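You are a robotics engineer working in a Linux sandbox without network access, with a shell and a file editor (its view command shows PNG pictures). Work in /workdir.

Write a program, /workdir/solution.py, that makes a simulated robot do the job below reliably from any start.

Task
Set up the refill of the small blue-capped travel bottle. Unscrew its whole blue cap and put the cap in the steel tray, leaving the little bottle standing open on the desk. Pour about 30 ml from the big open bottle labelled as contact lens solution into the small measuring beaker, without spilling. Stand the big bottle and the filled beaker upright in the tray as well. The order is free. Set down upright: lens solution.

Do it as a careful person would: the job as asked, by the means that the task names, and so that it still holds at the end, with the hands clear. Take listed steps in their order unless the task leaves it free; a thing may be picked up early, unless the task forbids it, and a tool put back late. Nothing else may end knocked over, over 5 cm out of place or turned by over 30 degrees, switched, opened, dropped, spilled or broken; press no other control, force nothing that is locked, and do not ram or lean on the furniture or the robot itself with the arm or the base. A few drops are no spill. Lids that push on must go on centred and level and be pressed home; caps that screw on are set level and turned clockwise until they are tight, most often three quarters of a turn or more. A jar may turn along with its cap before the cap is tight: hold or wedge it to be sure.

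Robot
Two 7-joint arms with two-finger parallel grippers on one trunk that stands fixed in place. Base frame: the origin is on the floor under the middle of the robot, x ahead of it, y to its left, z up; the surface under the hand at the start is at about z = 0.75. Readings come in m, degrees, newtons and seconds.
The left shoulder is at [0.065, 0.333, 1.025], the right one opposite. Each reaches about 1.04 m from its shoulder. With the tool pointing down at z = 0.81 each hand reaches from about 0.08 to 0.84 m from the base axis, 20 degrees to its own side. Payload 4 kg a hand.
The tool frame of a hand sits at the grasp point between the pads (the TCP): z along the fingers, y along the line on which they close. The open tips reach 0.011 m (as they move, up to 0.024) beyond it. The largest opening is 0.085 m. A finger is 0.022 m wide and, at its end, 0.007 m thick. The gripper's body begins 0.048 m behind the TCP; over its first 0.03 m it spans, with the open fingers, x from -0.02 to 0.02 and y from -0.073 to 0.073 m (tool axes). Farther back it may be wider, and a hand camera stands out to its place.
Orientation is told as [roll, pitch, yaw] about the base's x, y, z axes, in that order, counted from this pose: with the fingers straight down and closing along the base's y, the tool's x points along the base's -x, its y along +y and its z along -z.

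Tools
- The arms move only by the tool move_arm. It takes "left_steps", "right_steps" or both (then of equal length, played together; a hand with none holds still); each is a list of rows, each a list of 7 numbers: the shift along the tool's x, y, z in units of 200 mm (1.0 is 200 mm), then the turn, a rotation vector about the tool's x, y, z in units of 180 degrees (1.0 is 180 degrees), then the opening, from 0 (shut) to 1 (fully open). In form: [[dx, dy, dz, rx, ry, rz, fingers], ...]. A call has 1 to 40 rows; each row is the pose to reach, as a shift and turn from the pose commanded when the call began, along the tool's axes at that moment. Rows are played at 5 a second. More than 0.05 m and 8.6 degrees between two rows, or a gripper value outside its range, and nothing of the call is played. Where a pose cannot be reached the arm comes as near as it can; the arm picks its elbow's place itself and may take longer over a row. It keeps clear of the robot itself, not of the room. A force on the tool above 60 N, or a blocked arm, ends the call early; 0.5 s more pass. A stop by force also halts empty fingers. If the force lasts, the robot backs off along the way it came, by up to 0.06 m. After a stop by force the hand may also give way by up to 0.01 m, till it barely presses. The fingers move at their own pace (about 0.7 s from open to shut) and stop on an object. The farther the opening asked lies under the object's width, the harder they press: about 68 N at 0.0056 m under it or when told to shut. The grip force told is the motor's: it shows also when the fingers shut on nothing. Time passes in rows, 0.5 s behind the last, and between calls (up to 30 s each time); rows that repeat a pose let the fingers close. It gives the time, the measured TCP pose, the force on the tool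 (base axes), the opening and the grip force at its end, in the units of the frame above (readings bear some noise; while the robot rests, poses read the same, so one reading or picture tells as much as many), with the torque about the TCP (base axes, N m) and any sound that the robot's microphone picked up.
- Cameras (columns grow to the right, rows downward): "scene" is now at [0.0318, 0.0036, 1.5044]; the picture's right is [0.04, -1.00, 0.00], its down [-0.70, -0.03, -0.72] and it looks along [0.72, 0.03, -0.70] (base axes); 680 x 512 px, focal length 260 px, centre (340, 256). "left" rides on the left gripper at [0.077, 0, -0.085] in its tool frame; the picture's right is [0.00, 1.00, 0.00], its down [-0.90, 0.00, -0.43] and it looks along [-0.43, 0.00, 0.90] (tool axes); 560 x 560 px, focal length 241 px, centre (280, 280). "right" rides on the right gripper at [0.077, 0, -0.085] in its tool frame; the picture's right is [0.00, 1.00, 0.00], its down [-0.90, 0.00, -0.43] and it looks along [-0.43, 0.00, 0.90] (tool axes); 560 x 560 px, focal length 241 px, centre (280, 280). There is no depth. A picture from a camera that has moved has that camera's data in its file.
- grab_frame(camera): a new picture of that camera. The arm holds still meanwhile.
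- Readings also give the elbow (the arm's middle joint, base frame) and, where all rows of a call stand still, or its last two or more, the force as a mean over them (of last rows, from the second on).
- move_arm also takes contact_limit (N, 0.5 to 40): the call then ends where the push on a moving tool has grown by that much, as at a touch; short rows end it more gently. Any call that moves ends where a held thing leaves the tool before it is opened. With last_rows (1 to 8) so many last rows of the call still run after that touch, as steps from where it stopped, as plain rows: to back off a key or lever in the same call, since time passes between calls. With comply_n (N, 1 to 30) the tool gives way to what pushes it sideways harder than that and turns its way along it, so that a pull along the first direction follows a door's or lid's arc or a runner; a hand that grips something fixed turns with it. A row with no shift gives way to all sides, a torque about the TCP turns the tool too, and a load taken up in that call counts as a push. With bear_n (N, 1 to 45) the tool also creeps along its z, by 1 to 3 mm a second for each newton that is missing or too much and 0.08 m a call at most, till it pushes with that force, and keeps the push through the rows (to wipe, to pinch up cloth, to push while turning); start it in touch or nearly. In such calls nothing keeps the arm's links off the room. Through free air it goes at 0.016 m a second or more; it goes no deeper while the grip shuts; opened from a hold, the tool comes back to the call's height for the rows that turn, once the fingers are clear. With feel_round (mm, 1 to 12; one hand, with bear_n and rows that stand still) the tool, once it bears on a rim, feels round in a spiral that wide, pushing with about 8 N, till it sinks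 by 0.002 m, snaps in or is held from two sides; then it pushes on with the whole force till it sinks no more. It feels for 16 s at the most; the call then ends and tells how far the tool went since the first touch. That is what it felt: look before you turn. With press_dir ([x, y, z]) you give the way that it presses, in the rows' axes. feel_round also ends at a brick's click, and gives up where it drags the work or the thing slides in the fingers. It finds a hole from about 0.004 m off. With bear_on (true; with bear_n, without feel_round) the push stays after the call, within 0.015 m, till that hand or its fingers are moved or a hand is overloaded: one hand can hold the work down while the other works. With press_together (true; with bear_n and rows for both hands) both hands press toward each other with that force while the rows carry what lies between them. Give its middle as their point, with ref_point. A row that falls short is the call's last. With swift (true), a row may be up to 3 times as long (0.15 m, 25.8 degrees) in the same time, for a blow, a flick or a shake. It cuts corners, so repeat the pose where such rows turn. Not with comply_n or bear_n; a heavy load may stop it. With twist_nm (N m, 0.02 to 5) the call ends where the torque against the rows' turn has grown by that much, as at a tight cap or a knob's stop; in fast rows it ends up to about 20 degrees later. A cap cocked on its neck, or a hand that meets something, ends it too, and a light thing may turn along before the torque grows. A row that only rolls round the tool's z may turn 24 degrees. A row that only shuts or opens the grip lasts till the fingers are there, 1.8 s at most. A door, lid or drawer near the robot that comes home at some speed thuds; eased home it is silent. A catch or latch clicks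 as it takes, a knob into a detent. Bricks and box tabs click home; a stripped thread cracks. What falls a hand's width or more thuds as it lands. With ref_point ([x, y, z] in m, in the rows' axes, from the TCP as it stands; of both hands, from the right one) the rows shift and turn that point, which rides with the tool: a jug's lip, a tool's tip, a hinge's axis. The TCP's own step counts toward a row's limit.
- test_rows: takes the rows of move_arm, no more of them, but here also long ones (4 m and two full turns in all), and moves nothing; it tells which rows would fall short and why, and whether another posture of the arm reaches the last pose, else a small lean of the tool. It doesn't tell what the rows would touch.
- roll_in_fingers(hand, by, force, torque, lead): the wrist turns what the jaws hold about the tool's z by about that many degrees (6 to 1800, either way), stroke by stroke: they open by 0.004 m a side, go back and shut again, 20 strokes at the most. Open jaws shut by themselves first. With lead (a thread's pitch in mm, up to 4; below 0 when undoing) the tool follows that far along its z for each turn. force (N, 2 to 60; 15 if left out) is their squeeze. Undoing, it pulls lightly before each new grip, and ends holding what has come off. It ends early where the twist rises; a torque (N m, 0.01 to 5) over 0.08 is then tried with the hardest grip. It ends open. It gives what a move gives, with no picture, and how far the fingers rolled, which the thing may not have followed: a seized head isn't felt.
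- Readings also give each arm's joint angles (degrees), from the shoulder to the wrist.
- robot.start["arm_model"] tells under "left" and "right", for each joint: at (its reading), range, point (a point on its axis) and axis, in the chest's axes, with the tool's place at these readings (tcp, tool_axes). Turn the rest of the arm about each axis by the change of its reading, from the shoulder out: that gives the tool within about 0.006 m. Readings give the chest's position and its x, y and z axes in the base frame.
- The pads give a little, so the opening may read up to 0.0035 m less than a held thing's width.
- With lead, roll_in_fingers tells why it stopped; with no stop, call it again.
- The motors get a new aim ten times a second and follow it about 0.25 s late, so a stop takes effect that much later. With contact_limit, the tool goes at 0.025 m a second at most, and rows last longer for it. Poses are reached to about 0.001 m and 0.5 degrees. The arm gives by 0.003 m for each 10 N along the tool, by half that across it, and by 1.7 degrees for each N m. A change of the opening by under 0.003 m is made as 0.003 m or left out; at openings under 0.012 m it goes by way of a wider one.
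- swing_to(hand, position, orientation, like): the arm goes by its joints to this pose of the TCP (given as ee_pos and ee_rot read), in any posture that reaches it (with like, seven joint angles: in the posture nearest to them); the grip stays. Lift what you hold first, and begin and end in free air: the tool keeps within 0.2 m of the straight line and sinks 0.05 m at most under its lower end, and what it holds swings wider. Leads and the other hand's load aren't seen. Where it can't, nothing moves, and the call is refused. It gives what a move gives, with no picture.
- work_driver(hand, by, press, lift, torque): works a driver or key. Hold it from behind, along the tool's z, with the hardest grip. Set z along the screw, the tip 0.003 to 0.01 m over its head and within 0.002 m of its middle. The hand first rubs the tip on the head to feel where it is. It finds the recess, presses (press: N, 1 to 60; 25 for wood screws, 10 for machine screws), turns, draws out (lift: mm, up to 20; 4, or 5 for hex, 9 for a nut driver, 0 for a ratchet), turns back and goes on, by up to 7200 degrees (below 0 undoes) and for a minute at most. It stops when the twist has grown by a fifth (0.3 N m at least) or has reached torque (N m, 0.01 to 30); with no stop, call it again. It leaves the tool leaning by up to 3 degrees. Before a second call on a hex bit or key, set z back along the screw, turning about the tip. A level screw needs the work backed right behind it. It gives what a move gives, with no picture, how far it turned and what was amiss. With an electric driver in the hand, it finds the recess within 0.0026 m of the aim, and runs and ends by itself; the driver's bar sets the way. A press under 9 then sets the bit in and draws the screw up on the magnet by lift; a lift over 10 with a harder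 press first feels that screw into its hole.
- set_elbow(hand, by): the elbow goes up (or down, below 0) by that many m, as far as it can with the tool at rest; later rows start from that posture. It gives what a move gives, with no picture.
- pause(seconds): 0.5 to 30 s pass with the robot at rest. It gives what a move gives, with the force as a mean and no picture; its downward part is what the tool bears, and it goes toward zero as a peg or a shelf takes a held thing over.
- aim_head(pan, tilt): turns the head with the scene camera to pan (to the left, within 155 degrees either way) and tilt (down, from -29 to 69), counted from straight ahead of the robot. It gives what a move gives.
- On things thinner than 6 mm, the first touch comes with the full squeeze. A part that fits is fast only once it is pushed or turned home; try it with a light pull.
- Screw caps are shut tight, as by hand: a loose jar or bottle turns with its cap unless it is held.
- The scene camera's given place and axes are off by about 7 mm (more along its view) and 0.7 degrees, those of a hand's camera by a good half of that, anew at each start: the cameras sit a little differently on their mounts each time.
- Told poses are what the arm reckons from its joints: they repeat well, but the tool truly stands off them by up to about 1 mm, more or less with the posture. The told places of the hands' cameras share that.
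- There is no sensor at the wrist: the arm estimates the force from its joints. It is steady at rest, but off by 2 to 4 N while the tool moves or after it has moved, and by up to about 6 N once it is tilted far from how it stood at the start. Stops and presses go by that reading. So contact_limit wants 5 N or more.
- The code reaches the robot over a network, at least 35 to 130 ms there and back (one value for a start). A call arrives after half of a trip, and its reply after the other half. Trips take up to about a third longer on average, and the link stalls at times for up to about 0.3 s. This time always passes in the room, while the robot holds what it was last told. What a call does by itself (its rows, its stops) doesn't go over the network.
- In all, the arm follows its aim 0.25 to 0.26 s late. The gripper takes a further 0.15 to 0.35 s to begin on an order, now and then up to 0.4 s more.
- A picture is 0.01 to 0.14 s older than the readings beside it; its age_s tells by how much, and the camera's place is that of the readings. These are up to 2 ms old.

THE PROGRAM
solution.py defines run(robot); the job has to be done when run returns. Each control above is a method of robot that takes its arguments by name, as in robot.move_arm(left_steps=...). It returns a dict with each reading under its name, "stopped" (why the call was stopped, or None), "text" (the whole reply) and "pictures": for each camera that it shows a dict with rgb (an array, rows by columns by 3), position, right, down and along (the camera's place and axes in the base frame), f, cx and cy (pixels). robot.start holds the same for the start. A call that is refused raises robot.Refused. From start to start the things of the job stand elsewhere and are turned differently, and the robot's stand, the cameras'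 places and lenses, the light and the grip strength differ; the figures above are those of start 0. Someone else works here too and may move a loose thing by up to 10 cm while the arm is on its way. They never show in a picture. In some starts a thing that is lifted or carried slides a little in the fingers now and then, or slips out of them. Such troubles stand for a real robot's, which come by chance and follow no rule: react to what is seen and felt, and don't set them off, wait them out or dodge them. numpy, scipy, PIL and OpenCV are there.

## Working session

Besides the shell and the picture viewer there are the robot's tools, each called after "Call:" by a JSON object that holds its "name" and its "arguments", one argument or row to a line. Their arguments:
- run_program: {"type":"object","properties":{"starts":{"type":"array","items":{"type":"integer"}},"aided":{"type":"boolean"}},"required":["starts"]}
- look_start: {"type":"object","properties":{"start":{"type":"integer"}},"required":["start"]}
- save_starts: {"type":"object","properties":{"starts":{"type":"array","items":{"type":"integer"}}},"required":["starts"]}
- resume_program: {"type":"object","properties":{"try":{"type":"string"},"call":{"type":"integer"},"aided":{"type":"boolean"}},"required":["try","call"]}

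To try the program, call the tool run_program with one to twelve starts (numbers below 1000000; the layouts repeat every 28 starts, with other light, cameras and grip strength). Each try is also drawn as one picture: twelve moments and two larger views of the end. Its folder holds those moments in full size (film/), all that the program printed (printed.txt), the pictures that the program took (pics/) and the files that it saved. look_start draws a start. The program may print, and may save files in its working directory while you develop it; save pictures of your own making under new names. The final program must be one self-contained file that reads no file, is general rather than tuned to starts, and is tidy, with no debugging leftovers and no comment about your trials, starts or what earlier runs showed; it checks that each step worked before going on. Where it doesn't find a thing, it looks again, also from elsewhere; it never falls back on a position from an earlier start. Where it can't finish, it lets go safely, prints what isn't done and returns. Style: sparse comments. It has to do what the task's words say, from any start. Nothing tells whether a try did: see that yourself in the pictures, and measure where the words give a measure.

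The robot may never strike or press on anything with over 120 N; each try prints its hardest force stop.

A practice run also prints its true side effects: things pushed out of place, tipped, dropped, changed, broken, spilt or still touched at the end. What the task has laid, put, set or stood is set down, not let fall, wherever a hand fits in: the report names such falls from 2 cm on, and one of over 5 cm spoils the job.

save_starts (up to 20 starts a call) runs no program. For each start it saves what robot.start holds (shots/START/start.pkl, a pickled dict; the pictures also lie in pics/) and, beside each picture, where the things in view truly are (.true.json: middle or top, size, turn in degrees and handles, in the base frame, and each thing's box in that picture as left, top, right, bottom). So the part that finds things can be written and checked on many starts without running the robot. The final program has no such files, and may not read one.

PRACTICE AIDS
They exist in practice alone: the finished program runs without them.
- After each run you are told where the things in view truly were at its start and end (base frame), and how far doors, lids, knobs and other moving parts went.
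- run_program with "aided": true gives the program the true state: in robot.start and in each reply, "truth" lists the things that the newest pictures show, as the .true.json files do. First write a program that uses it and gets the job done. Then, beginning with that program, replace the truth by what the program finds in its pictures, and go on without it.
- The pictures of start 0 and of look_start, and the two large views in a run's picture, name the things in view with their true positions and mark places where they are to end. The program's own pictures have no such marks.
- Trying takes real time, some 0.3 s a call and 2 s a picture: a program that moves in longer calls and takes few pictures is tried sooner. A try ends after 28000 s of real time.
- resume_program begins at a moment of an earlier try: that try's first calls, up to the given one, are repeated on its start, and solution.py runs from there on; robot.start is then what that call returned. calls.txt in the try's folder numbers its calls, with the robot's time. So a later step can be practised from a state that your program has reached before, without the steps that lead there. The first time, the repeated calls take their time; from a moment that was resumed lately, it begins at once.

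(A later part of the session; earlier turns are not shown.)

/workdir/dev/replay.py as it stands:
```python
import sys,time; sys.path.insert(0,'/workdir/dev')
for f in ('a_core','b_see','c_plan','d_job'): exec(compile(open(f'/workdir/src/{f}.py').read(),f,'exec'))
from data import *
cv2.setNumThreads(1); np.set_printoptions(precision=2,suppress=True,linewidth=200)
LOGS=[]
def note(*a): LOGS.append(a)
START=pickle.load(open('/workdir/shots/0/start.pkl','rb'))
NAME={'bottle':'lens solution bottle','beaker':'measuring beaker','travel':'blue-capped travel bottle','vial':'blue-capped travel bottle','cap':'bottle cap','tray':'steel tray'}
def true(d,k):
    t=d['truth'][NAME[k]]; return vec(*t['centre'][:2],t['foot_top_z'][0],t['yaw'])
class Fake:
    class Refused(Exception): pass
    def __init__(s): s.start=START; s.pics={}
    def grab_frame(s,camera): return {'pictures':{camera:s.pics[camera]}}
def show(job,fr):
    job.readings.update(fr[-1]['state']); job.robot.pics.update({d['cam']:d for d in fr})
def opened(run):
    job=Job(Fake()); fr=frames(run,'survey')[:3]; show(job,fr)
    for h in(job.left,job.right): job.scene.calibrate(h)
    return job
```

```bash
cd /workdir; cat src/a_core.py
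```

```text
"""Sets up the refill of the travel bottle: cap off, 30 ml into the beaker, all into the tray."""
import collections
import copy
import functools
import itertools
import warnings

import cv2
import numpy as np
from scipy import ndimage
from scipy.spatial.transform import Rotation

DESK = 0.75
TRAY_FLOOR, TRAY_RIM, TRAY_HALVES = DESK + 0.003, DESK + 0.018, (0.135, 0.085)
FULL_GAP = 0.085
TRAVEL_HEIGHT = 1.06
UP = np.array([0.0, 0.0, 1.0])
TOOL_DOWN = np.diag([-1.0, 1.0, -1.0])
HAND_CAMERA = np.array([0.077, 0.0, -0.085])
REST = np.array([-26.0, -12.0, 1.0, 116.0, -50.0, 52.0, 76.0])

# Hulls as upright cylinders: (shift along the thing's long side, radius, top).
# The travel bottle is called vial once its cap is off.
HULLS = {
    "bottle": [(-0.02, 0.025, 0.172), (0.02, 0.025, 0.172), (0.0, 0.02, 0.184), (0.0, 0.014, 0.212)],
    "beaker": [(0.0, 0.025, 0.062)],
    "travel": [(0.0, 0.014, 0.09)],
    "vial": [(0.0, 0.014, 0.08)],
    "cap": [(0.0, 0.014, 0.026)],
}
# What can be stood up again after a fall: how high the middle of its bottom lies then, and its tilt.
FALLEN = {"beaker": (0.0203, 85.6), "travel": (0.014, 90.0), "vial": (0.014, 90.0)}


class Trouble(Exception):
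    """A step did not work."""


def vec(*values):
    return np.array(values, float)


def heading(az):
    return vec(np.cos(np.radians(az)), np.sin(np.radians(az)), 0.0)


def bearing(v):
    return float(np.degrees(np.arctan2(v[1], v[0])))


def wrap(angle, period=360.0):
    return (angle + period / 2) % period - period / 2


def turn(axis, degrees):
    return Rotation.from_rotvec(np.asarray(axis, float) * np.radians(degrees)).as_matrix()


def aim(az, dip):
    """Tool axes for fingers that point along az and dip under the level, with the camera on top."""
    c, s, h = np.cos(np.radians(dip)), np.sin(np.radians(dip)), heading(az)
    return np.column_stack([h * s + UP * c, vec(h[1], -h[0], 0.0), h * c - UP * s])


def backed(pose, back=0.0, up=0.0):
    return pose[0] - pose[1][:, 2] * back + UP * up, pose[1]


def raised(pose, height=TRAVEL_HEIGHT):
    return backed(pose, up=max(0.0, height - pose[0][2]))


def step_between(start, goal):
    """The shift and the rotation vector from one pose to another, in the axes of the first."""
    return (goal[0] - start[0]) @ start[1], Rotation.from_matrix(start[1].T @ goal[1]).as_rotvec()


def between(start, goal, stride, twist):
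    """Evenly spaced poses after start and up to goal."""
    (p, R), (shift, spin) = start, step_between(start, goal)
    n = int(max(np.linalg.norm(shift) / stride, np.degrees(np.linalg.norm(spin)) / twist)) + 1
    return [(p + R @ shift * k / n, R @ Rotation.from_rotvec(spin * k / n).as_matrix()) for k in range(1, n + 1)]


class Thing:
    """The point of the floor under a thing's middle, and the bearing of its long side or, if it lies, of its top."""

    def __init__(self, kind, foot, yaw=0.0, lying=False):
        self.kind, self.foot, self.yaw, self.lying = kind, np.array(foot, float), float(yaw), lying
        self.height = HULLS[kind][-1][2]
        self.bottom, self.axes = self.foot, np.column_stack([heading(yaw), heading(yaw + 90), UP])
        if lying:
            rise, tilt = FALLEN[kind]
            self.bottom = self.foot - heading(yaw) * self.height / 2 + UP * rise
            self.axes = self.axes @ turn((0, 1, 0), tilt)

    def cylinders(self):
        if self.lying:
            return [(x, y, radius, z + radius) for x, y, z, radius in self.balls()]
        return [(*(self.foot + heading(self.yaw) * shift)[:2], radius, self.foot[2] + top)
                for shift, radius, top in HULLS[self.kind]]

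    def balls(self):
        out = []
        for shift, radius, top in HULLS[self.kind]:
            low = radius if shift or len(HULLS[self.kind]) == 1 else top - radius
            for z in np.linspace(low, top - radius, 1 + int(np.ceil(abs(top - radius - low) / 0.035))):
                out.append((*(self.bottom + self.axes @ (shift, 0, z)), radius))
        return np.array(out)


def hand_balls(gap):
    """Balls (x, y, z, radius) round fingers, gripper, cameras and wrist, in the tool frame."""
    half = gap / 2
    paired = [(0.005, half + 0.004, 0.01, 0.007), (-0.005, half + 0.004, 0.01, 0.007),
              (0, half + 0.006, -0.01, 0.012), (0, half + 0.011, -0.035, 0.016),
              (0, 0.04 + 0.24 * gap, -0.05, 0.013), (0, 0.046 + 0.1 * gap, -0.078, 0.017),
              (0, 0.02, -0.078, 0.024), (0.058, 0.022, -0.16, 0.028)]
    middle = [(0.08, 0, -0.097, 0.022), (-0.038, 0, -0.091, 0.02), (-0.038, 0, -0.119, 0.02), (0, 0, -0.115, 0.04),
              (0, 0, -0.16, 0.047), (0, 0, -0.21, 0.048), (0, 0, -0.26, 0.05), (0, 0, -0.31, 0.075)]
    return np.array(paired + [(x, -y, z, r) for x, y, z, r in paired] + middle)


def placed(balls, p, R):
    """Balls given in the tool frame, for a batch of tool poses."""
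    centres = p[:, None] + balls[..., :3] @ R.transpose(0, 2, 1)
    return np.concatenate([centres, np.broadcast_to(balls[..., 3:], centres.shape[:2] + (1,))], 2)


def in_tool(balls, pose):
    return np.column_stack([(balls[:, :3] - pose[0]) @ pose[1], balls[:, 3]])


class Chain:
    """Kinematics of one arm, for batches of joint angles in degrees."""

    def __init__(self, model, chest):
        self.at = np.array(model["at"])
        self.low, self.high = np.array(model["range"]).T
        self.point = np.array(model["point"]) + chest
        self.axis = np.array(model["axis"]) / np.linalg.norm(model["axis"], axis=1)[:, None]
        self.tcp = np.array(model["tcp"]) + chest
        self.tool = Rotation.from_matrix(np.array(model["tool_axes"]).T).as_matrix()
        self.cross = np.cross(np.eye(3), self.axis[:, None])
        tcp, self.upright, points, axes = (v[0] for v in self.forward(np.zeros((1, 7))))
        self.signs = np.sign(axes.sum(1))
        self.shoulder = points[1]
        self.upper, self.fore, self.wrist = np.diff([points[1, 2], points[3, 2], points[5, 2], tcp[2]])

    def forward(self, Q):
        a = np.radians(Q - self.at)[..., None, None]
        turns = np.eye(3) + np.sin(a) * self.cross + (1 - np.cos(a)) * (self.cross @ self.cross)
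        R, t, points, axes = np.tile(np.eye(3), (len(Q), 1, 1)), np.zeros((len(Q), 3)), [], []
        for i in range(7):
            points.append(R @ self.point[i] + t)
            axes.append(R @ self.axis[i])
            R = R @ turns[:, i]
            t = points[-1] - R @ self.point[i]
        return R @ self.tcp + t, R @ self.tool, np.stack(points, 1), np.stack(axes, 1)

    def follow(self, Q, p, R, rounds=2):
        """The least joint motion to a nearby pose, as the arm makes it; also the error left."""
        for k in range(rounds + 1):
            now, axes_now, points, axes = self.forward(Q)
            E = R @ axes_now.transpose(0, 2, 1)
            miss = np.concatenate([p - now, (E[:, [2, 0, 1], [1, 2, 0]] - E[:, [1, 2, 0], [2, 0, 1]]) / 2], 1)
            if k == rounds:
                return Q, np.linalg.norm(miss * [1, 1, 1, 0.2, 0.2, 0.2], axis=1)
            J = np.concatenate([np.cross(axes, now[:, None] - points), axes], 2)
            damped = J.transpose(0, 2, 1) @ J + 1e-4 * np.eye(6)
            Q = Q + np.degrees(J @ np.linalg.solve(damped, miss[..., None]))[..., 0]

    def postures(self, p, R):
        """Joint angles that reach each pose, for a fan of elbow places, and the poses' numbers."""
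        swivels = np.radians(np.arange(-80, 81, 20))
        index, swivel = np.repeat(np.arange(len(p)), len(swivels)), np.tile(swivels, len(p))[:, None]
        p, R = p[index], R[index]
        reach = p - R[:, :, 2] * self.wrist - self.shoulder
        far = np.linalg.norm(reach, axis=1, keepdims=True)
        line = reach / far
        side = np.cross(UP, line)
        side /= np.linalg.norm(side, axis=1, keepdims=True)
        out = np.cross(line, side) * np.cos(swivel) + side * np.sin(swivel)
        cos = np.clip((self.upper ** 2 + far ** 2 - self.fore ** 2) / (2 * self.upper * far), -0.999, 0.999)
        upper = line * cos + out * np.sqrt(1 - cos ** 2)
        fold = line * np.sqrt(1 - cos ** 2) - out * cos
        bend = np.arccos(np.clip((far ** 2 - self.upper ** 2 - self.fore ** 2) / (2 * self.upper * self.fore), -1, 1))
        first = Rotation.from_matrix(np.stack([fold, np.cross(upper, fold), upper], 2))
        rest = (first * Rotation.from_rotvec(bend * [0, 1, 0])).inv() * Rotation.from_matrix(R @ self.upright.T)
        with warnings.catch_warnings():
            warnings.simplefilter("ignore")
            Q = np.column_stack([first.as_euler("ZYZ", True), np.degrees(bend), rest.as_euler("ZYZ", True)])
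        for joints in (slice(0, 3), slice(4, 7)):
            other = Q.copy()
            other[:, joints] = Q[:, joints] * [1, -1, 1] + [180, 0, 180]
            Q, index, p, R = (np.concatenate(v) for v in ((Q, other), (index, index), (p, p), (R, R)))
        Q = wrap(Q) * self.signs
        keep = (self.slack(Q) > 0) & (np.abs(Q[:, 0]) < 115) & (np.abs(Q[:, 2]) < 135)
        Q, miss = self.follow(Q[keep], p[keep], R[keep], 4)
        good = (miss < 0.001) & (self.slack(Q) > 3)
        return Q[good], index[keep][good]

    def slack(self, Q):
        return np.minimum(np.minimum(Q - self.low, self.high - Q).min(1), Q[:, 3] - 10)

    def balls(self, Q, gap):
        p, R, points, _ = self.forward(Q)
        links = [(3, 5, 0.7, 0.052), (3, 5, 0.35, 0.055), (3, 5, 0.0, 0.085), (1, 3, 0.7, 0.06), (1, 3, 0.4, 0.06)]
        arm = [np.column_stack([points[:, a] + (points[:, b] - points[:, a]) * t, np.full(len(Q), r)])
               for a, b, t, r in links]
        return np.concatenate([placed(hand_balls(gap), p, R), np.stack(arm, 1)], 1)


class Relief:
    """Distances to the walls and to what lies about, below nought inside, from a map of heights over the desk."""

    def __init__(self, grid, heights):
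        self.origin, self.step = grid[0, 0], 2 * (grid[1, 0, 0] - grid[0, 0, 0])
        free = np.arange(0, 0.36, self.step) >= ndimage.maximum_filter(heights, 2)[::2, ::2, None]
        outside, inside = (ndimage.distance_transform_edt(cells, self.step) for cells in (free, ~free))
        self.field = np.float32(np.where(free, outside, self.step - inside))

    def distance(self, points):
        cells = np.clip(np.int32((points - self.origin) / self.step + 0.5), 0, np.array(self.field.shape) - 1)
        return self.field[cells[..., 0], cells[..., 1], cells[..., 2]]


def beyond_rim(tray, x, y):
    """How far points lie outside the rim of a tray, given as its middle and its bearing."""
    (cx, cy), (c, s, _) = tray[0], heading(tray[1])
    along, across = (x - cx) * c + (y - cy) * s, (y - cy) * c - (x - cx) * s
    return np.maximum(np.abs(along) - TRAY_HALVES[0], np.abs(across) - TRAY_HALVES[1])


class Room:
    """What an arm has to keep clear of: the trunk, a relief, the tray, upright cylinders and the other arm's balls."""

    def __init__(self, relief, tray, cylinders, other):
        self.relief, self.tray, self.cylinders, self.other = relief, tray, cylinders, other

    def clearance(self, balls, load=False):
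        """The least gap. Desk and tray are well known, so less of it is asked there, and none for a load."""
        x, y, z, r = np.moveaxis(balls.astype(np.float32), -1, 0)
        room = np.minimum(self.relief.distance(balls[..., :3]), np.maximum(x - 0.16, z - 0.92))
        room = np.minimum(room, np.hypot(x, y) - 0.15)
        if not load:
            room = np.minimum(room, z - DESK + 0.015)
        if self.tray and not load:
            near = z - r < TRAY_RIM + 0.02
            away = np.hypot(beyond_rim(self.tray, x[near], y[near]) + 0.003, np.maximum(z[near] - TRAY_RIM + 0.003, 0))
            room[near] = np.minimum(room[near], r[near] + 2.5 * (away - 0.003 - r[near]))
        for cx, cy, radius, top in self.cylinders:
            near = z - r < top + 0.05
            aside, above = np.hypot(x[near] - cx, y[near] - cy) - radius, z[near] - top
            away = np.where((aside > 0) & (above > 0), np.hypot(aside, above), np.maximum(aside, above))
            room[near] = np.minimum(room[near], away)
        box = [(v.min() - 0.15, v.max() + 0.15) for v in (x, y, z)]
        for *centre, radius in self.other:
            if all(low < c < high for c, (low, high) in zip(centre, box)):
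                away = np.sqrt((x - centre[0]) ** 2 + (y - centre[1]) ** 2 + (z - centre[2]) ** 2)
                room = np.minimum(room, away - radius - 0.005)
        return (room - r).min(-1)


class Route:
    """Poses that a hand passes in straight lines, what they cost, and notes for whoever walks them."""

    def __init__(self, poses, cost=0.0, load=None, **notes):
        self.poses, self.cost, self.load = poses, cost, load
        self.__dict__.update(notes)


class Hold:
    """A thing in the fingers: its place in the tool frame, how far off that it is seen, and the way it came."""

    def __init__(self, thing, grasp, opening, watched=False):
        self.thing, self.opening, self.watched, self.trail = thing, opening, watched, [grasp]
        self.foot, self.axes = (thing.bottom - grasp[0]) @ grasp[1], grasp[1].T @ thing.axes
        self.balls, self.offset = in_tool(thing.balls(), grasp), np.zeros(3)
        self.pivot = self.first_pivot = 0.0

    def take_as_seen(self):
        self.foot, self.offset, self.first_pivot = self.foot + self.offset, np.zeros(3), self.pivot

    def has_slid(self):
        return np.linalg.norm(self.offset) > (0.015 if self.thing.kind == "bottle" else 0.008)

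    def corrected(self, pose):
        """The pose that makes up for how far the thing's top has slid."""
        return pose[0] - pose[1] @ self.offset, pose[1]

    def righted(self, pose):
        """Like corrected, but also makes up for a clear pivoting of the tall bottle between the fingers."""
        pivot, top = self.pivot - self.first_pivot, self.foot + self.axes[:, 2] * self.thing.height
        R = pose[1] @ turn((0, 1, 0), -pivot * (abs(pivot) > 3 and self.thing.kind == "bottle"))
        return self.corrected((pose[0] + (pose[1] - R) @ top, R))


def crowding(clearance):
    return 6.0 * np.clip(1 - clearance / 0.03, 0, None) ** 2


def straining(slack):
    return 2.0 * np.clip(1 - slack / 20.0, 0, None) ** 2


class Hand:
    """One arm: its readings, its moves and the choice among routes."""

    def __init__(self, robot, readings, name):
        self.robot, self.readings, self.name = robot, readings, name
        self.chain = Chain(readings["arm_model"][name], np.array(readings["chest position"]))
        self.opening = min(self.gap, FULL_GAP)
        self.hold = None

    @property
    def gap(self):
        return self.readings[self.name + "_finger_gap"]

    @property
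    def joints(self):
        return np.array(self.readings[self.name + "_joint angles"])

    @property
    def pose(self):
        axes = Rotation.from_euler("xyz", self.readings[self.name + "_ee_rot"], degrees=True).as_matrix()
        return np.array(self.readings[self.name + "_ee_pos"]), axes @ TOOL_DOWN

    def is_empty(self):
        return self.gap < 0.012

    def holds(self):
        return bool(self.hold) and not self.is_empty()

    def balls(self):
        balls = self.chain.balls(self.joints[None], self.gap)[0]
        if not self.hold:
            return balls
        p, R = self.pose
        return np.concatenate([balls, placed(self.hold.balls, p[None], R[None])[0]])

    def play(self, steps, **options):
        """Plays (shift, rotation vector) steps in the tool's axes; returns why it stopped early, or None."""
        rows = [[*map(float, shift / 0.2), *map(float, spin / np.pi), self.opening / FULL_GAP] for shift, spin in steps]
        self.readings.update(self.robot.move_arm(**{self.name + "_steps": rows}, **options))
        return self.readings["stopped"]

    def move(self, poses, stride=0.03, twist=6.0, linger=0, **options):
        """Goes through the poses in straight lines; returns why it stopped early, or None."""
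        at = self.pose
        rows = [row for leg in zip([at] + poses, poses) for row in between(*leg, stride, twist)] + poses[-1:] * linger
        while rows:
            steps = (step_between(at, row) for row in rows[:40])
            steps = list(itertools.takewhile(lambda step: np.linalg.norm(step[1]) < 2.8, steps))
            if self.play(steps, **options):
                return self.readings["stopped"]
            at, rows = rows[len(steps) - 1], rows[len(steps):]
        return None

    def trace(self, start, rows):
        """Plays the poses as they lie from start, beginning wherever the tool was last told to be."""
        if self.play([step_between(start, row) for row in rows]):
            raise Trouble(f"the {self.name} hand was stopped: {self.readings['stopped']}")

    def go(self, poses, **options):
        """Like move, but a stop or a missed goal is a trouble."""
        stopped = self.move(poses, **options)
        if not stopped and self.misses(poses[-1]) > 0.0015:
            stopped = self.move(poses[-1:], linger=1)
        if stopped or self.misses(poses[-1]) > 0.008:
            raise Trouble(f"the {self.name} hand did not get there ({stopped or 'out of reach'})")

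    def misses(self, pose):
        shift, spin = step_between(self.pose, pose)
        return max(np.linalg.norm(shift), 0.1 * np.linalg.norm(spin))

    def fingers(self, opening):
        self.opening = min(max(opening, 0.0), FULL_GAP)
        self.play([(np.zeros(3), np.zeros(3))] * 2)

    def swing(self, goal):
        """Goes along the straight line in joint space, in parts short enough to stay on it."""
        start = self.joints
        parts = int(np.ceil((np.abs(goal - start) * [1, 1, 1, 1, 0.8, 0.8, 0.4]).max() / 50 + 1e-6))
        for k in range(1, parts + 1):
            joints = start + (goal - start) * k / parts
            p, R, _, _ = self.chain.forward(joints[None])
            with warnings.catch_warnings():
                warnings.simplefilter("ignore")
                angles = Rotation.from_matrix(R[0] @ TOOL_DOWN).as_euler("xyz", degrees=True)
            try:
                self.readings.update(self.robot.swing_to(hand=self.name, position=p[0].tolist(),
                                                         orientation=angles.tolist(), like=joints.tolist()))
            except self.robot.Refused as refusal:
                if k == parts:
                    raise Trouble(f"the {self.name} arm could not swing: {refusal}")
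                continue
            if self.readings["stopped"]:
                raise Trouble(f"the {self.name} arm was stopped: {self.readings['stopped']}")

    def swing_clearance(self, start, goals, room):
        steps = np.linspace(0.08, 1, 13)
        return np.min([room.clearance(self.chain.balls(start + (goals - start) * t, FULL_GAP)) for t in steps], 0)

    def reach(self, goal, room):
        """Swings to these joint angles, by a detour where the straight line is not clear."""
        start = self.joints
        if np.abs(goal - start).max() < 2:
            return
        detours = np.random.default_rng(0).normal(size=(400, 7)) * np.linspace(0, 45, 400)[:, None]
        vias = np.clip((start + goal) / 2 + detours, self.chain.low + 8, self.chain.high - 8)
        clear = np.minimum(self.swing_clearance(start, vias, room), self.swing_clearance(goal, vias, room))
        ends = room.clearance(self.chain.balls(np.array([start, goal]), FULL_GAP)).min()
        best = np.argmin(np.abs(detours).max(1) / 30 + 100 * np.clip(min(ends, 0.04) - clear, 0, None))
        if clear[best] < min(ends - 0.005, 0.005):
            raise Trouble(f"there is no free way for the {self.name} arm")
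        for joints in [vias[best]] * bool(best) + [goal]:
            self.swing(joints)

    def rank(self, routes, legs, start=None):
        """The routes that can be walked, the best first, each with the joint angles along it.

        legs gives (room, finger gap, loaded) for the way to each pose. Without start, the posture at the
        first pose is chosen too.
        """
        p = np.array([[pose[0] for pose in route.poses] for route in routes])
        R = np.array([[pose[1] for pose in route.poses] for route in routes])
        loads = np.array([route.load for route in routes]) if routes[0].load is not None else None
        if start is None:
            Q, which = self.chain.postures(p[:, 0], R[:, 0])
        else:
            Q, which = np.tile(start, (len(routes), 1)), np.arange(len(routes))
        trail = Q[:, None]
        clear, slack, effort = np.full(len(Q), 1.0), np.full(len(Q), 90.0), np.zeros(len(Q))
        for leg, (room, gap, loaded) in enumerate(legs):
            before = max(leg - 1, 0)
            spins = Rotation.from_matrix(R[:, before].transpose(0, 2, 1) @ R[:, leg]).as_rotvec()
            shifts = p[:, leg] - p[:, before]
            n = int(max(np.linalg.norm(shifts, axis=1).max() / 0.04, np.linalg.norm(spins, axis=1).max() / 0.2)) + 1
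            for t in np.arange(1, n + 1) / n:
                if not len(Q):
                    return []
                at = (p[:, before] + shifts * t)[which]
                axes = (R[:, before] @ Rotation.from_rotvec(spins * t).as_matrix())[which]
                new, miss = self.chain.follow(Q, at, axes)
                jump = np.abs(new - Q).max(1)
                clear = np.minimum(clear, room.clearance(self.chain.balls(new, gap)))
                if loaded:
                    clear = np.minimum(clear, room.clearance(placed(loads[which], at, axes), load=True))
                slack = np.minimum(slack, self.chain.slack(new))
                effort += jump / 400 + np.clip(jump - 15, 0, None) / 10
                alive = (miss < 0.003) & (clear > 0.002) & (slack > 3) & (jump < 35)
                Q, which, trail, clear, slack, effort = (v[alive] for v in (new, which, trail, clear, slack, effort))
            trail = np.concatenate([trail, Q[:, None]], 1)
        cost = np.array([route.cost for route in routes])[which] + crowding(clear) + straining(slack) + effort
        if start is None:
            cost += np.abs(trail[:, 0] - self.joints).max(1) / 400
        return [Route(**{**vars(routes[which[k]]), "cost": cost[k], "joints": trail[k, 1:], "hand": self})
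                for k in np.argsort(cost)[:300]]

    def choose(self, routes, legs, swing_room=None):
        """The cheapest route, or None. With swing_room the arm may first swing to any posture."""
        if not routes:
            return None
        bound = np.zeros(len(routes))
        for leg, (room, gap, _) in enumerate(legs):
            poses = np.array([np.append(route.poses[leg][0], route.poses[leg][1]) for route in routes])
            _, first, inverse = np.unique(poses.round(4), axis=0, return_index=True, return_inverse=True)
            Q, which = self.chain.postures(poses[first, :3], poses[first, 3:].reshape(-1, 3, 3))
            least = np.full(len(first), np.inf)
            if len(Q):
                clear = room.clearance(self.chain.balls(Q, gap))
                cost = crowding(clear) + straining(self.chain.slack(Q))
                np.minimum.at(least, which, np.where(clear > 0, cost, np.inf))
            bound = np.maximum(bound, least[inverse.ravel()])
        bound += [route.cost for route in routes]
        order, best = [k for k in np.argsort(bound, kind="stable") if np.isfinite(bound[k])], None
        for at in range(0, min(len(order), 1500), 50):
            if best and best.cost < bound[order[at]] + 1.5 + at / 150:
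                break
            ranked = self.rank([routes[k] for k in order[at:at + 50]], legs, None if swing_room else self.joints)
            if ranked and swing_room:
                clear = self.swing_clearance(self.joints, np.array([route.joints[0] for route in ranked]), swing_room)
                for route, room_left in zip(ranked, clear):
                    route.cost += crowding(room_left - 0.01)
                ranked = [route for route, room_left in zip(ranked, clear) if room_left > 0.01]
            best = min(ranked + [best] * bool(best), key=lambda route: route.cost, default=None)
        return best
```

```bash
cd /workdir; cat src/d_job.py
```

```text
AMOUNT, READING_TILT, FIRST_TILT, STEEPEST_TILT = 30.0, 78.0, 87.0, 112.0
# Tipped so far beyond its brim, the bottle gives about 1 ml a row, and so many more on the way there and back.
BEYOND_BRIM, ON_THE_WAY = 2.4, 3.7
# The brim recedes by a degree for so many ml.
BRIM_SHIFT = 17.0
DESK_PLACES = ((0.6, 0.15), (0.85, 0.2), (0.75, -0.2))


class Job(Planner):
    def __init__(self, robot):
        super().__init__(robot)
        self.home, self.cap_is_laid, self.poured = None, False, 0.0
        self.tries, self.troubles = collections.Counter(), (Trouble, robot.Refused)

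    def rest(self, *hands):
        for hand in hands or (self.right, self.left):
            hand.reach(REST, self.room(hand))
            if hand.opening < FULL_GAP - 0.002:
                hand.fingers(FULL_GAP)

    def views_of(self, place):
        """Closer views of a place from three sides, and that of the head."""
        views, distance = [], 0.2 if "bottle" in self.scene.seen else 0.36
        for hand, sides in ((self.left, (-30, 25)), (self.right, (15,))):
            for side in sides:
                az, routes = bearing(place - hand.chain.shoulder) + side, []
                for off, dip, more in itertools.product((0, -15, 15, -30, 30), (55, 42, 68), (0.0, 0.07, 0.15)):
                    pose = backed((vec(*place[:2], DESK), aim(az + off, dip)), distance + more)
                    routes.append(Route([raised(pose), pose], abs(off) / 30 + abs(dip - 55) / 30 + more * 12))
                route = hand.choose(routes, [(self.room(hand), FULL_GAP, False)] * 2, self.room(hand))
                if route:
                    hand.swing(route.joints[0])
                    hand.go(route.poses[1:])
                    views.append(self.scene.view(hand.name))
                    hand.go(route.poses[:1])
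            self.rest(hand)
        return views + [self.scene.view("scene")]

    def survey(self):
        """Looks over the desk from rest, then from nearer by for what is missing or may have fallen."""
        self.rest()
        views = [self.scene.view(camera) for camera in CAMERAS]
        if "cap" in self.things and not self.cap_is_laid:
            self.scene.look_for_cap_on(views)
        self.scene.survey(views)
        last_seen = [self.things[kind].foot for kind in self.scene.missing() if kind in self.things]
        for place in last_seen + [vec(x, y, DESK) for x, y in DESK_PLACES]:
            if self.scene.missing():
                self.scene.hunt(self.views_of(place))
        if not self.scene.tray:
            raise Trouble("the tray is not to be seen")
        self.scene.map_room(views)

    def take(self, route):
        """Goes in with two close looks on the way, and grips; returns the pose of the grip."""
        hand, kind = route.hand, route.kind
        opening, width = GRIPS[route.grip][2:]
        planned, grasp = self.things[kind].foot, route.poses[3]
        hand.fingers(opening)
        hand.swing(route.joints[0])
        for back in (0.12, 0.06):
            hand.go([backed(grasp, back)])
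            if not self.scene.look(kind, hand.name) or np.linalg.norm(self.things[kind].foot - planned) > 0.015:
                raise Trouble(f"the {kind} is not where it was")
            grasp = grip_pose(route.grip, self.things[kind], route.az, route.dip)
        hand.go([backed(grasp, 0.05), grasp], stride=0.005, contact_limit=8)
        self.scene.doubted.add(kind)
        hand.fingers(width - 0.007 if kind == "beaker" else 0.0)
        note("grip", route.grip, hand.gap, self.readings[hand.name + "_finger_force"], self.readings[hand.name + "_wrist_force"])
        if abs(hand.gap - width) > 0.005:
            raise Trouble(f"the {kind} is not between the fingers")
        watched = kind in HELD_MATCHES and route.grip != "neck"
        hand.hold = Hold(gripped(route.grip, self.things[kind], route.az), grasp, opening, watched)
        self.scene.see_hold(hand)
        hand.hold.take_as_seen()
        return grasp

    def check_hold(self, hand, view=None):
        seen = self.scene.see_hold(hand, view)
        if hand.hold.has_slid():
            raise Trouble(f"the {hand.hold.thing.kind} has slid in the fingers")
        return seen

    def carry(self, hand, poses):
        """Goes through the poses, with a look at the held thing every so often."""
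        for goal in poses:
            for pose in between(hand.hold.trail[-1], goal, 0.12, 50):
                hand.go([hand.hold.corrected(pose)], stride=0.015, twist=3.5)
                hand.hold.trail.append(pose)
                self.check_hold(hand)

    def set_down(self, hand, pose):
        """Lowers the held thing till it touches and opens the fingers; returns whether it was held till then."""
        for _ in range(3):
            if not hand.move([backed(pose, up=0.008)], stride=0.005, contact_limit=8):
                hand.move([backed(pose, up=-0.01)], stride=0.002, contact_limit=8)
            note("down", (self.readings["stopped"] or "")[:70], hand.pose[0] - pose[0], self.readings[hand.name + "_wrist_force"], hand.gap)
            if hand.pose[0][2] < pose[0][2] + 0.018 or hand.is_empty():
                break
        held = hand.holds()
        hand.fingers(hand.hold.opening)
        hand.hold = None
        return held

    def put_back(self, hand):
        """Takes the held thing back by the way it came, allowing for what it slides."""
        hold = hand.hold
        while len(hold.trail) > 1:
            if hand.misses(hold.righted(hold.trail[-1])) > 0.006:
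                hand.go([hold.righted(hold.trail[-1])], stride=0.015, twist=3.5)
                self.scene.see_hold(hand)
            hold.trail.pop()
        self.set_down(hand, hold.righted(hold.trail[0]))

    def put(self, route):
        hand, kind = route.hand, route.kind
        grasp = self.take(route)
        self.carry(hand, [raised(grasp, route.poses[4][0][2])])
        if self.scene.tray_has_moved():
            raise Trouble("the tray is not where it was")
        self.carry(hand, route.poses[5:6])
        if self.scene.tray_has_moved():
            raise Trouble("the tray is not where it was")
        held = self.set_down(hand, route.poses[6])
        self.things[kind] = route.goal
        self.cap_is_laid |= held and kind == "cap"
        hand.go(route.poses[7:8], stride=0.02)
        self.scene.look(kind, hand.name)
        hand.go(route.poses[8:])

    def cap_is_loose(self, pose):
        """Pulls lightly: a cap that is still on its thread draws the other hand along."""
        before, pulled = self.left.pose[0], backed(pose, 0.005)
        self.right.trace(pose, [backed(pose, 0.0025), pulled, pulled])
        loose = (before - self.left.pose[0]) @ pose[1][:, 2] < 0.0012
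        note("  pull", (before - self.left.pose[0]) @ pose[1][:, 2] * 1000, self.right.gap)
        if not loose:
            self.right.trace(pulled, [pose])
        return loose

    def unscrew(self, foot, axes):
        """The right hand turns the cap off stroke by stroke, and ends holding it."""
        right, balls = self.right, self.left.balls()
        room = self.room(right, ["travel"], balls[np.linalg.norm(balls[:, :3] - self.left.pose[0], axis=1) > 0.14])
        route = right.choose([Route(unscrewing_poses(foot, axes))], [(room, 0.04, False)] * 5, self.room(right))
        if not route:
            raise Trouble("the right hand cannot get at the cap")
        right.fingers(0.045)
        right.swing(route.joints[0])
        right.go(route.poses[1:2])
        self.check_hold(self.left)
        foot = foot + self.left.pose[1] @ self.left.hold.offset
        first, last = unscrewing_poses(self.scene.centre_cap("right", foot, axes * [-1, 1, -1]), axes)[2:4]
        right.go([first], stride=0.005, contact_limit=8)
        rise = PITCH * STROKE / 360
        for stroke in range(1, 16):
            right.fingers(0.0)
            if abs(right.gap - 0.024) > 0.005:
                raise Trouble("the cap is not between the fingers")
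            right.trace(first, between(first, backed(last, rise), 1.0, 8.0))
            note("stroke", right.gap, (right.pose[0] - first[0]) * 1000, self.readings["right_wrist_force"], self.readings["right_moment"], self.left.pose[0])
            if stroke > 5 and self.cap_is_loose(last):
                stopped = right.move([backed(last, 0.06)], stride=0.003, contact_limit=7)
                note("off?", stopped, right.gap)
                if not stopped or right.is_empty():
                    return
            right.fingers(0.035)
            right.go([backed(first, rise * min(stroke, 9))], twist=8)
        raise Trouble("the cap does not come off")

    def lay_cap(self):
        right = self.right
        self.scene.tray_has_moved()
        down = self.plan_cap_down()
        if not down:
            raise Trouble("there is no room to lay the cap")
        note("cap down", down.cost)
        right.hold.trail = [down.poses[3], down.poses[2]]
        right.go(down.poses[1:3] + [backed(down.poses[3], up=0.03)], stride=0.02)
        right.hold.trail.pop()
        self.cap_is_laid = self.set_down(right, down.poses[3])
        self.things["cap"] = Thing("cap", down.goal)
        right.go([backed(down.poses[3], up=0.06)], stride=0.015)
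        self.scene.look("cap", "right")
        right.go(down.poses[4:])

    def uncap(self, route):
        left, right, station = self.left, self.right, route.station
        grasp = self.take(route)
        if self.home is None:
            self.home = self.things["travel"].foot
        self.carry(left, [raised(grasp, route.poses[4][0][2])] + route.poses[5:])
        foot = left.pose[0] + left.pose[1] @ left.hold.foot
        self.unscrew(foot, station.spin @ aim(station.az, 90))
        self.scene.kinds[-1:] = ["vial", "cap"]
        self.scene.doubted.add("vial")
        self.things["vial"] = left.hold.thing = Thing("vial", self.things.pop("travel").foot)
        left.hold.watched = False
        right.hold = Hold(Thing("cap", right.pose[0] - UP * 0.022), right.pose, 0.04)
        if right.is_empty():
            raise Trouble("the cap has slipped out of the fingers")
        self.lay_cap()
        self.rest(right)
        self.put_back(left)
        left.go([backed(grasp, 0.06)], stride=0.015)
        self.scene.look("vial", "left")
        left.go([backed(grasp, 0.12), raised(backed(grasp, 0.12))])

    def read_beaker(self):
        view = self.scene.view("left", masked=False)
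        self.poured = self.scene.gauge(view)
        if not self.check_hold(self.left, view):
            raise Trouble("the mouth of the bottle is not to be seen")

    def meter(self, at):
        """Tips the bottle over and back, a little farther each time, and reads the beaker in between."""
        left, tilt, brim, brims = self.left, FIRST_TILT - 1.5, STEEPEST_TILT, []
        self.read_beaker()
        while self.poured < AMOUNT - 0.6 * ON_THE_WAY:
            dwell = int(np.clip(0.65 * (AMOUNT - self.poured) - ON_THE_WAY, 0, 6 * (brim < STEEPEST_TILT)))
            tilt = min(tilt + 1.5, np.mean(brims or [brim]) + self.poured / BRIM_SHIFT + BEYOND_BRIM)
            if tilt > STEEPEST_TILT:
                raise Trouble("no more comes out of the bottle")
            start = left.hold.corrected(at(READING_TILT))
            if left.misses(start) > 0.002:
                left.go([start], stride=0.005)
            eased = (1 - np.cos(np.linspace(0, np.pi, 6 + int((tilt - READING_TILT) / 3))[1:])) / 2
            shares = [*eased, *[1.0] * dwell, *(1 - eased), 0.0, 0.0]
            left.trace(start, [left.hold.corrected(at(READING_TILT + (tilt - READING_TILT) * t)) for t in shares])
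            before = self.poured
            self.read_beaker()
            dose = max(self.poured - before, 0.0)
            brim = tilt - before / BRIM_SHIFT - BEYOND_BRIM * np.sqrt(dose / (dwell + ON_THE_WAY))
            brims = brims[-2:] + [brim] if dose > 1.5 else []
            note("DOSE %.2f x%d -> %.1f" % (tilt, dwell, self.poured))

    def pour(self, route):
        grasp = self.take(route)
        as_seen = self.things["bottle"].foot - grasp[1] @ self.left.hold.foot, grasp[1]

        def at(tilt):
            return self.pouring_pose(as_seen, route.toward, route.spin, tilt)

        self.carry(self.left, [raised(grasp, route.poses[4][0][2]), route.poses[5], at(45), at(65), at(READING_TILT)])
        self.meter(at)
        self.put_back(self.left)
        self.left.go([backed(grasp, 0.12), raised(backed(grasp, 0.12))], stride=0.02)

    def steps_left(self):
        """(what, the things it needs, plan, do) for all that is not done yet, in the order preferred."""
        steps, filled = [], self.poured > AMOUNT - 3
        for kind in ("travel", "beaker"):
            if kind in self.scene.seen and self.things[kind].lying:
                plan = functools.partial(self.plan_raising, kind, self.desk_spots(self.things[kind].foot))
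                steps.append((f"stand the {kind} up again", [], plan, self.put))
        if "travel" in self.scene.kinds:
            steps.append(("unscrew the cap", ["travel"], self.plan_cap, self.uncap))
        else:
            if not (self.cap_is_laid and self.in_tray("cap")):
                steps.append(("put the cap in the tray", ["cap"], self.plan_loose_cap, self.put))
            if not self.scene.stands("vial") or np.linalg.norm(self.things["vial"].foot - self.home) > 0.03:
                plan = functools.partial(self.plan_homecoming, self.home)
                steps.append(("stand the little bottle on its spot", [], plan, self.put))
        done = {"bottle": self.in_tray("bottle") if filled else self.bottle_is_staged(),
                "beaker": self.in_tray("beaker")}
        if not done["bottle"]:
            steps.append(("stand the big bottle in the tray", ["bottle"], self.plan_bottle, self.put))
        if not done["beaker"]:
            steps.append(("stand the beaker in the tray", ["beaker"], self.plan_beaker, self.put))
        if any(self.cap_crowds(kind) for kind in STAGE if not done[kind]):
            steps.append(("move the cap aside", ["cap"], functools.partial(self.plan_loose_cap, 4.0), self.put))
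        if not filled:
            steps.append(("pour 30 ml", ["bottle", "beaker"], self.plan_pour, self.pour))
        return steps

    def next_step(self):
        """The first step that has plenty of room, else the one that has the most."""
        found = []
        for what, needs, plan, do in self.steps_left():
            if not all(map(self.scene.stands, needs)) or self.tries[what] >= 10 or found and do == self.pour:
                continue
            route = plan()
            if route:
                route.cost += 1.5 * max(self.tries[what] - 1, 0)
                found.append((route, what, do))
                note("  plan", what, route.hand.name, "c%.1f az%.0f dip%.0f lift%.3f" % (route.cost, route.az, route.dip, route.poses[4][0][2] - route.poses[3][0][2]))
                if route.cost < 3.2:
                    break
        if not found and self.scene.relief is not self.scene.walls:
            self.scene.relief = self.scene.walls
            return self.next_step()
        return min(found, key=lambda step: step[0].cost, default=None)

    def get_clear(self, hand):
        """Sets down on the spot what is still held, notes where to look for what was lost, and withdraws."""
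        (p, R), hold = hand.pose, hand.hold
        if hold:
            kind = hold.thing.kind
            self.things[kind] = Thing(kind, (*(p + R @ hold.foot)[:2], DESK), bearing(R @ hold.axes[:, 0]))
            if hand.holds():
                self.set_down(hand, (vec(*p[:2], hold.trail[0][0][2]), R))
            hand.hold = None
        if hand.pose[0][2] < TRAVEL_HEIGHT - 0.02:
            hand.fingers(max(hand.opening, hand.gap + 0.025))
            hand.move([backed(hand.pose, 0.07)], stride=0.02)
            hand.move([raised(hand.pose)])

    def let_go(self):
        """Sets down what is held, if possible where it was taken, and brings both hands to rest."""
        for hand in (self.right, self.left):
            for action in [self.put_back] * hand.holds() + [self.get_clear, self.rest]:
                try:
                    action(hand)
                except self.troubles as trouble:
                    print("Trouble:", trouble)

    def attempt(self, do, *arguments):
        try:
            do(*arguments)
            return True
        except self.troubles as trouble:
            print("Trouble:", trouble)
            note("TROUBLE", trouble)
            self.let_go()
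            return False

    def prepare(self):
        self.rest()
        self.readings.update(self.robot.aim_head(pan=0, tilt=47))
        for hand in (self.left, self.right):
            self.scene.calibrate(hand)

    def work(self):
        ready = any(self.attempt(self.prepare) for _ in range(3))
        while ready and any(self.attempt(self.survey) for _ in range(3)):
            step = self.next_step()
            if not step:
                break
            route, what, do = step
            self.tries[what] += 1
            note("DO", do.__name__, route.kind)
            self.attempt(do, route)


def run(robot):
    job = Job(robot)
    job.work()
    for what, *_ in job.steps_left():
        print("Not done:", what)
    print(f"The beaker holds about {job.poured:.0f} ml.")
```

```bash
cd /workdir; cat dev/u1.py dev/m1.py; cat runs/037_start127/printed.txt; ls runs/037_start127 runs/037_start127/pics | tail -30; ls dev
```

```text
exec(open('/workdir/dev/replay.py').read())
import json
def pic(run,n):
    d=json.load(open(f'/workdir/runs/{run}/pics/{n}.json')); d['rgb']=cv2.imread(f'/workdir/runs/{run}/pics/{n}.png')[...,::-1].copy(); return d
REST_STATE=frames('019_start93','survey')[2]['state']
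def at(job,run,names):
    job.readings.update(REST_STATE)
    for n in names: job.robot.pics[n.split('_')[1]]=pic(run,n)
def begin(run,cal,first):
    job=Job(Fake()); at(job,run,cal)
    for h in(job.left,job.right): job.scene.calibrate(h)
    at(job,run,first); S=job.scene; V=[S.view(c) for c in CAMERAS]; S.survey(V); S.map_room(V); return job
def desc(r):
    if r is None: return 'NONE'
    return '%s c%.1f az%.0f dip%.0f lift%.2f'%(r.hand.name[0],r.cost,r.az,r.dip,r.poses[4][0][2]-r.poses[3][0][2])
from u1 import *
import glob
def first(run):
    ns=sorted(f.split('/')[-1][:-4] for f in glob.glob(f'/workdir/runs/{run}/pics/*.png'))[3:8]
    return begin(run,ns[:2],ns[2:])
def uncapped(run,staged):
    job=first(run); S=job.scene
    job.home=job.things['travel'].foot; S.kinds[-1:]=['vial','cap']; job.things['vial']=Thing('vial',job.things.pop('travel').foot); job.things['cap']=Thing('cap',job.cap_spots()[0][0]); S.seen=set(S.kinds); job.cap_is_laid=True
    if staged:
        job.things['bottle']=Thing('bottle',job.tray_spot(*STAGE['bottle']),90); job.things['beaker']=Thing('beaker',job.tray_spot(*STAGE['beaker']))
    return job
if __name__=='__main__':
  for run in sys.argv[1:]:
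    job=uncapped(run,True); print(run,job.home,job.scene.tray)
    for yaw in range(0,360,45):
        job.things['vial']=Thing('vial',job.home+heading(yaw)*0.04,yaw,True); out=[]; t0=time.time()
        for k in range(5):
            r=job.plan_homecoming(job.home)
            if not r: out.append('NONE'); break
            out.append(desc(r)+' ->%s %s %.0f'%(r.goal.foot[:2],'lie' if r.goal.lying else 'STAND',r.goal.yaw%360)); job.things['vial']=r.goal
            if not r.goal.lying and np.linalg.norm(r.goal.foot-job.home)<.03: break
        print(' ',yaw,' | '.join(out),'%.0fs'%(time.time()-t0),flush=True)
Trouble: the left hand did not get there (stopped in row 8 (left hand): the held thing left the tool; the commanded pose is now the measured one)
Not done: stand the beaker in the tray
Not done: pour 30 ml
The beaker holds about 0 ml.
269_scene.json
269_scene.png
275_left.json
275_left.png
277_left.json
277_left.png
280_left.json
280_left.png
282_left.json
282_left.png
283_scene.json
283_scene.png
285_left.json
285_left.png
287_left.json
287_left.png
289_left.json
289_left.png
291_left.json
291_left.png
292_scene.json
292_scene.png
298_left.json
298_left.png
303_left.json
303_left.png
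304_right.json
304_right.png
305_scene.json
305_scene.png
b_aided.py
base0.py
cal.py
cal2.py
calls.py
d1.py
data.py
drop.py
e1.py
e2.py
e3.py
e4.py
e5.py
e6.py
ed.py
explore1.py
f1.py
final_v1.py
final_v2.py
final_v3.py
g1.py
g2.py
g3.py
g4.py
g5.py
g6.py
g7.py
g8.py
h1.py
h2.py
h3.py
hooks.py
k1.py
kin.py
knock.py
lay.py
lg.sh
lint.py
m1.py
m2.py
mock.py
mount.pkl
o1.py
o2.py
ov.py
p1.py
pics.py
pk.py
pv.py
r1.py
r2.py
r3.py
replay.py
room.py
s1.py
s2.py
s3.py
side.py
t1.py
truths.py
u1.py
u2.py
u3.py
u4.py
u5.py
u6.py
u7.py
v2.py
v3.py
v4.py
v5.py
v6.py
v7.py
v8.py
v9.py
vis.py
viz.py
w1.py
w2.py
w3.py
```

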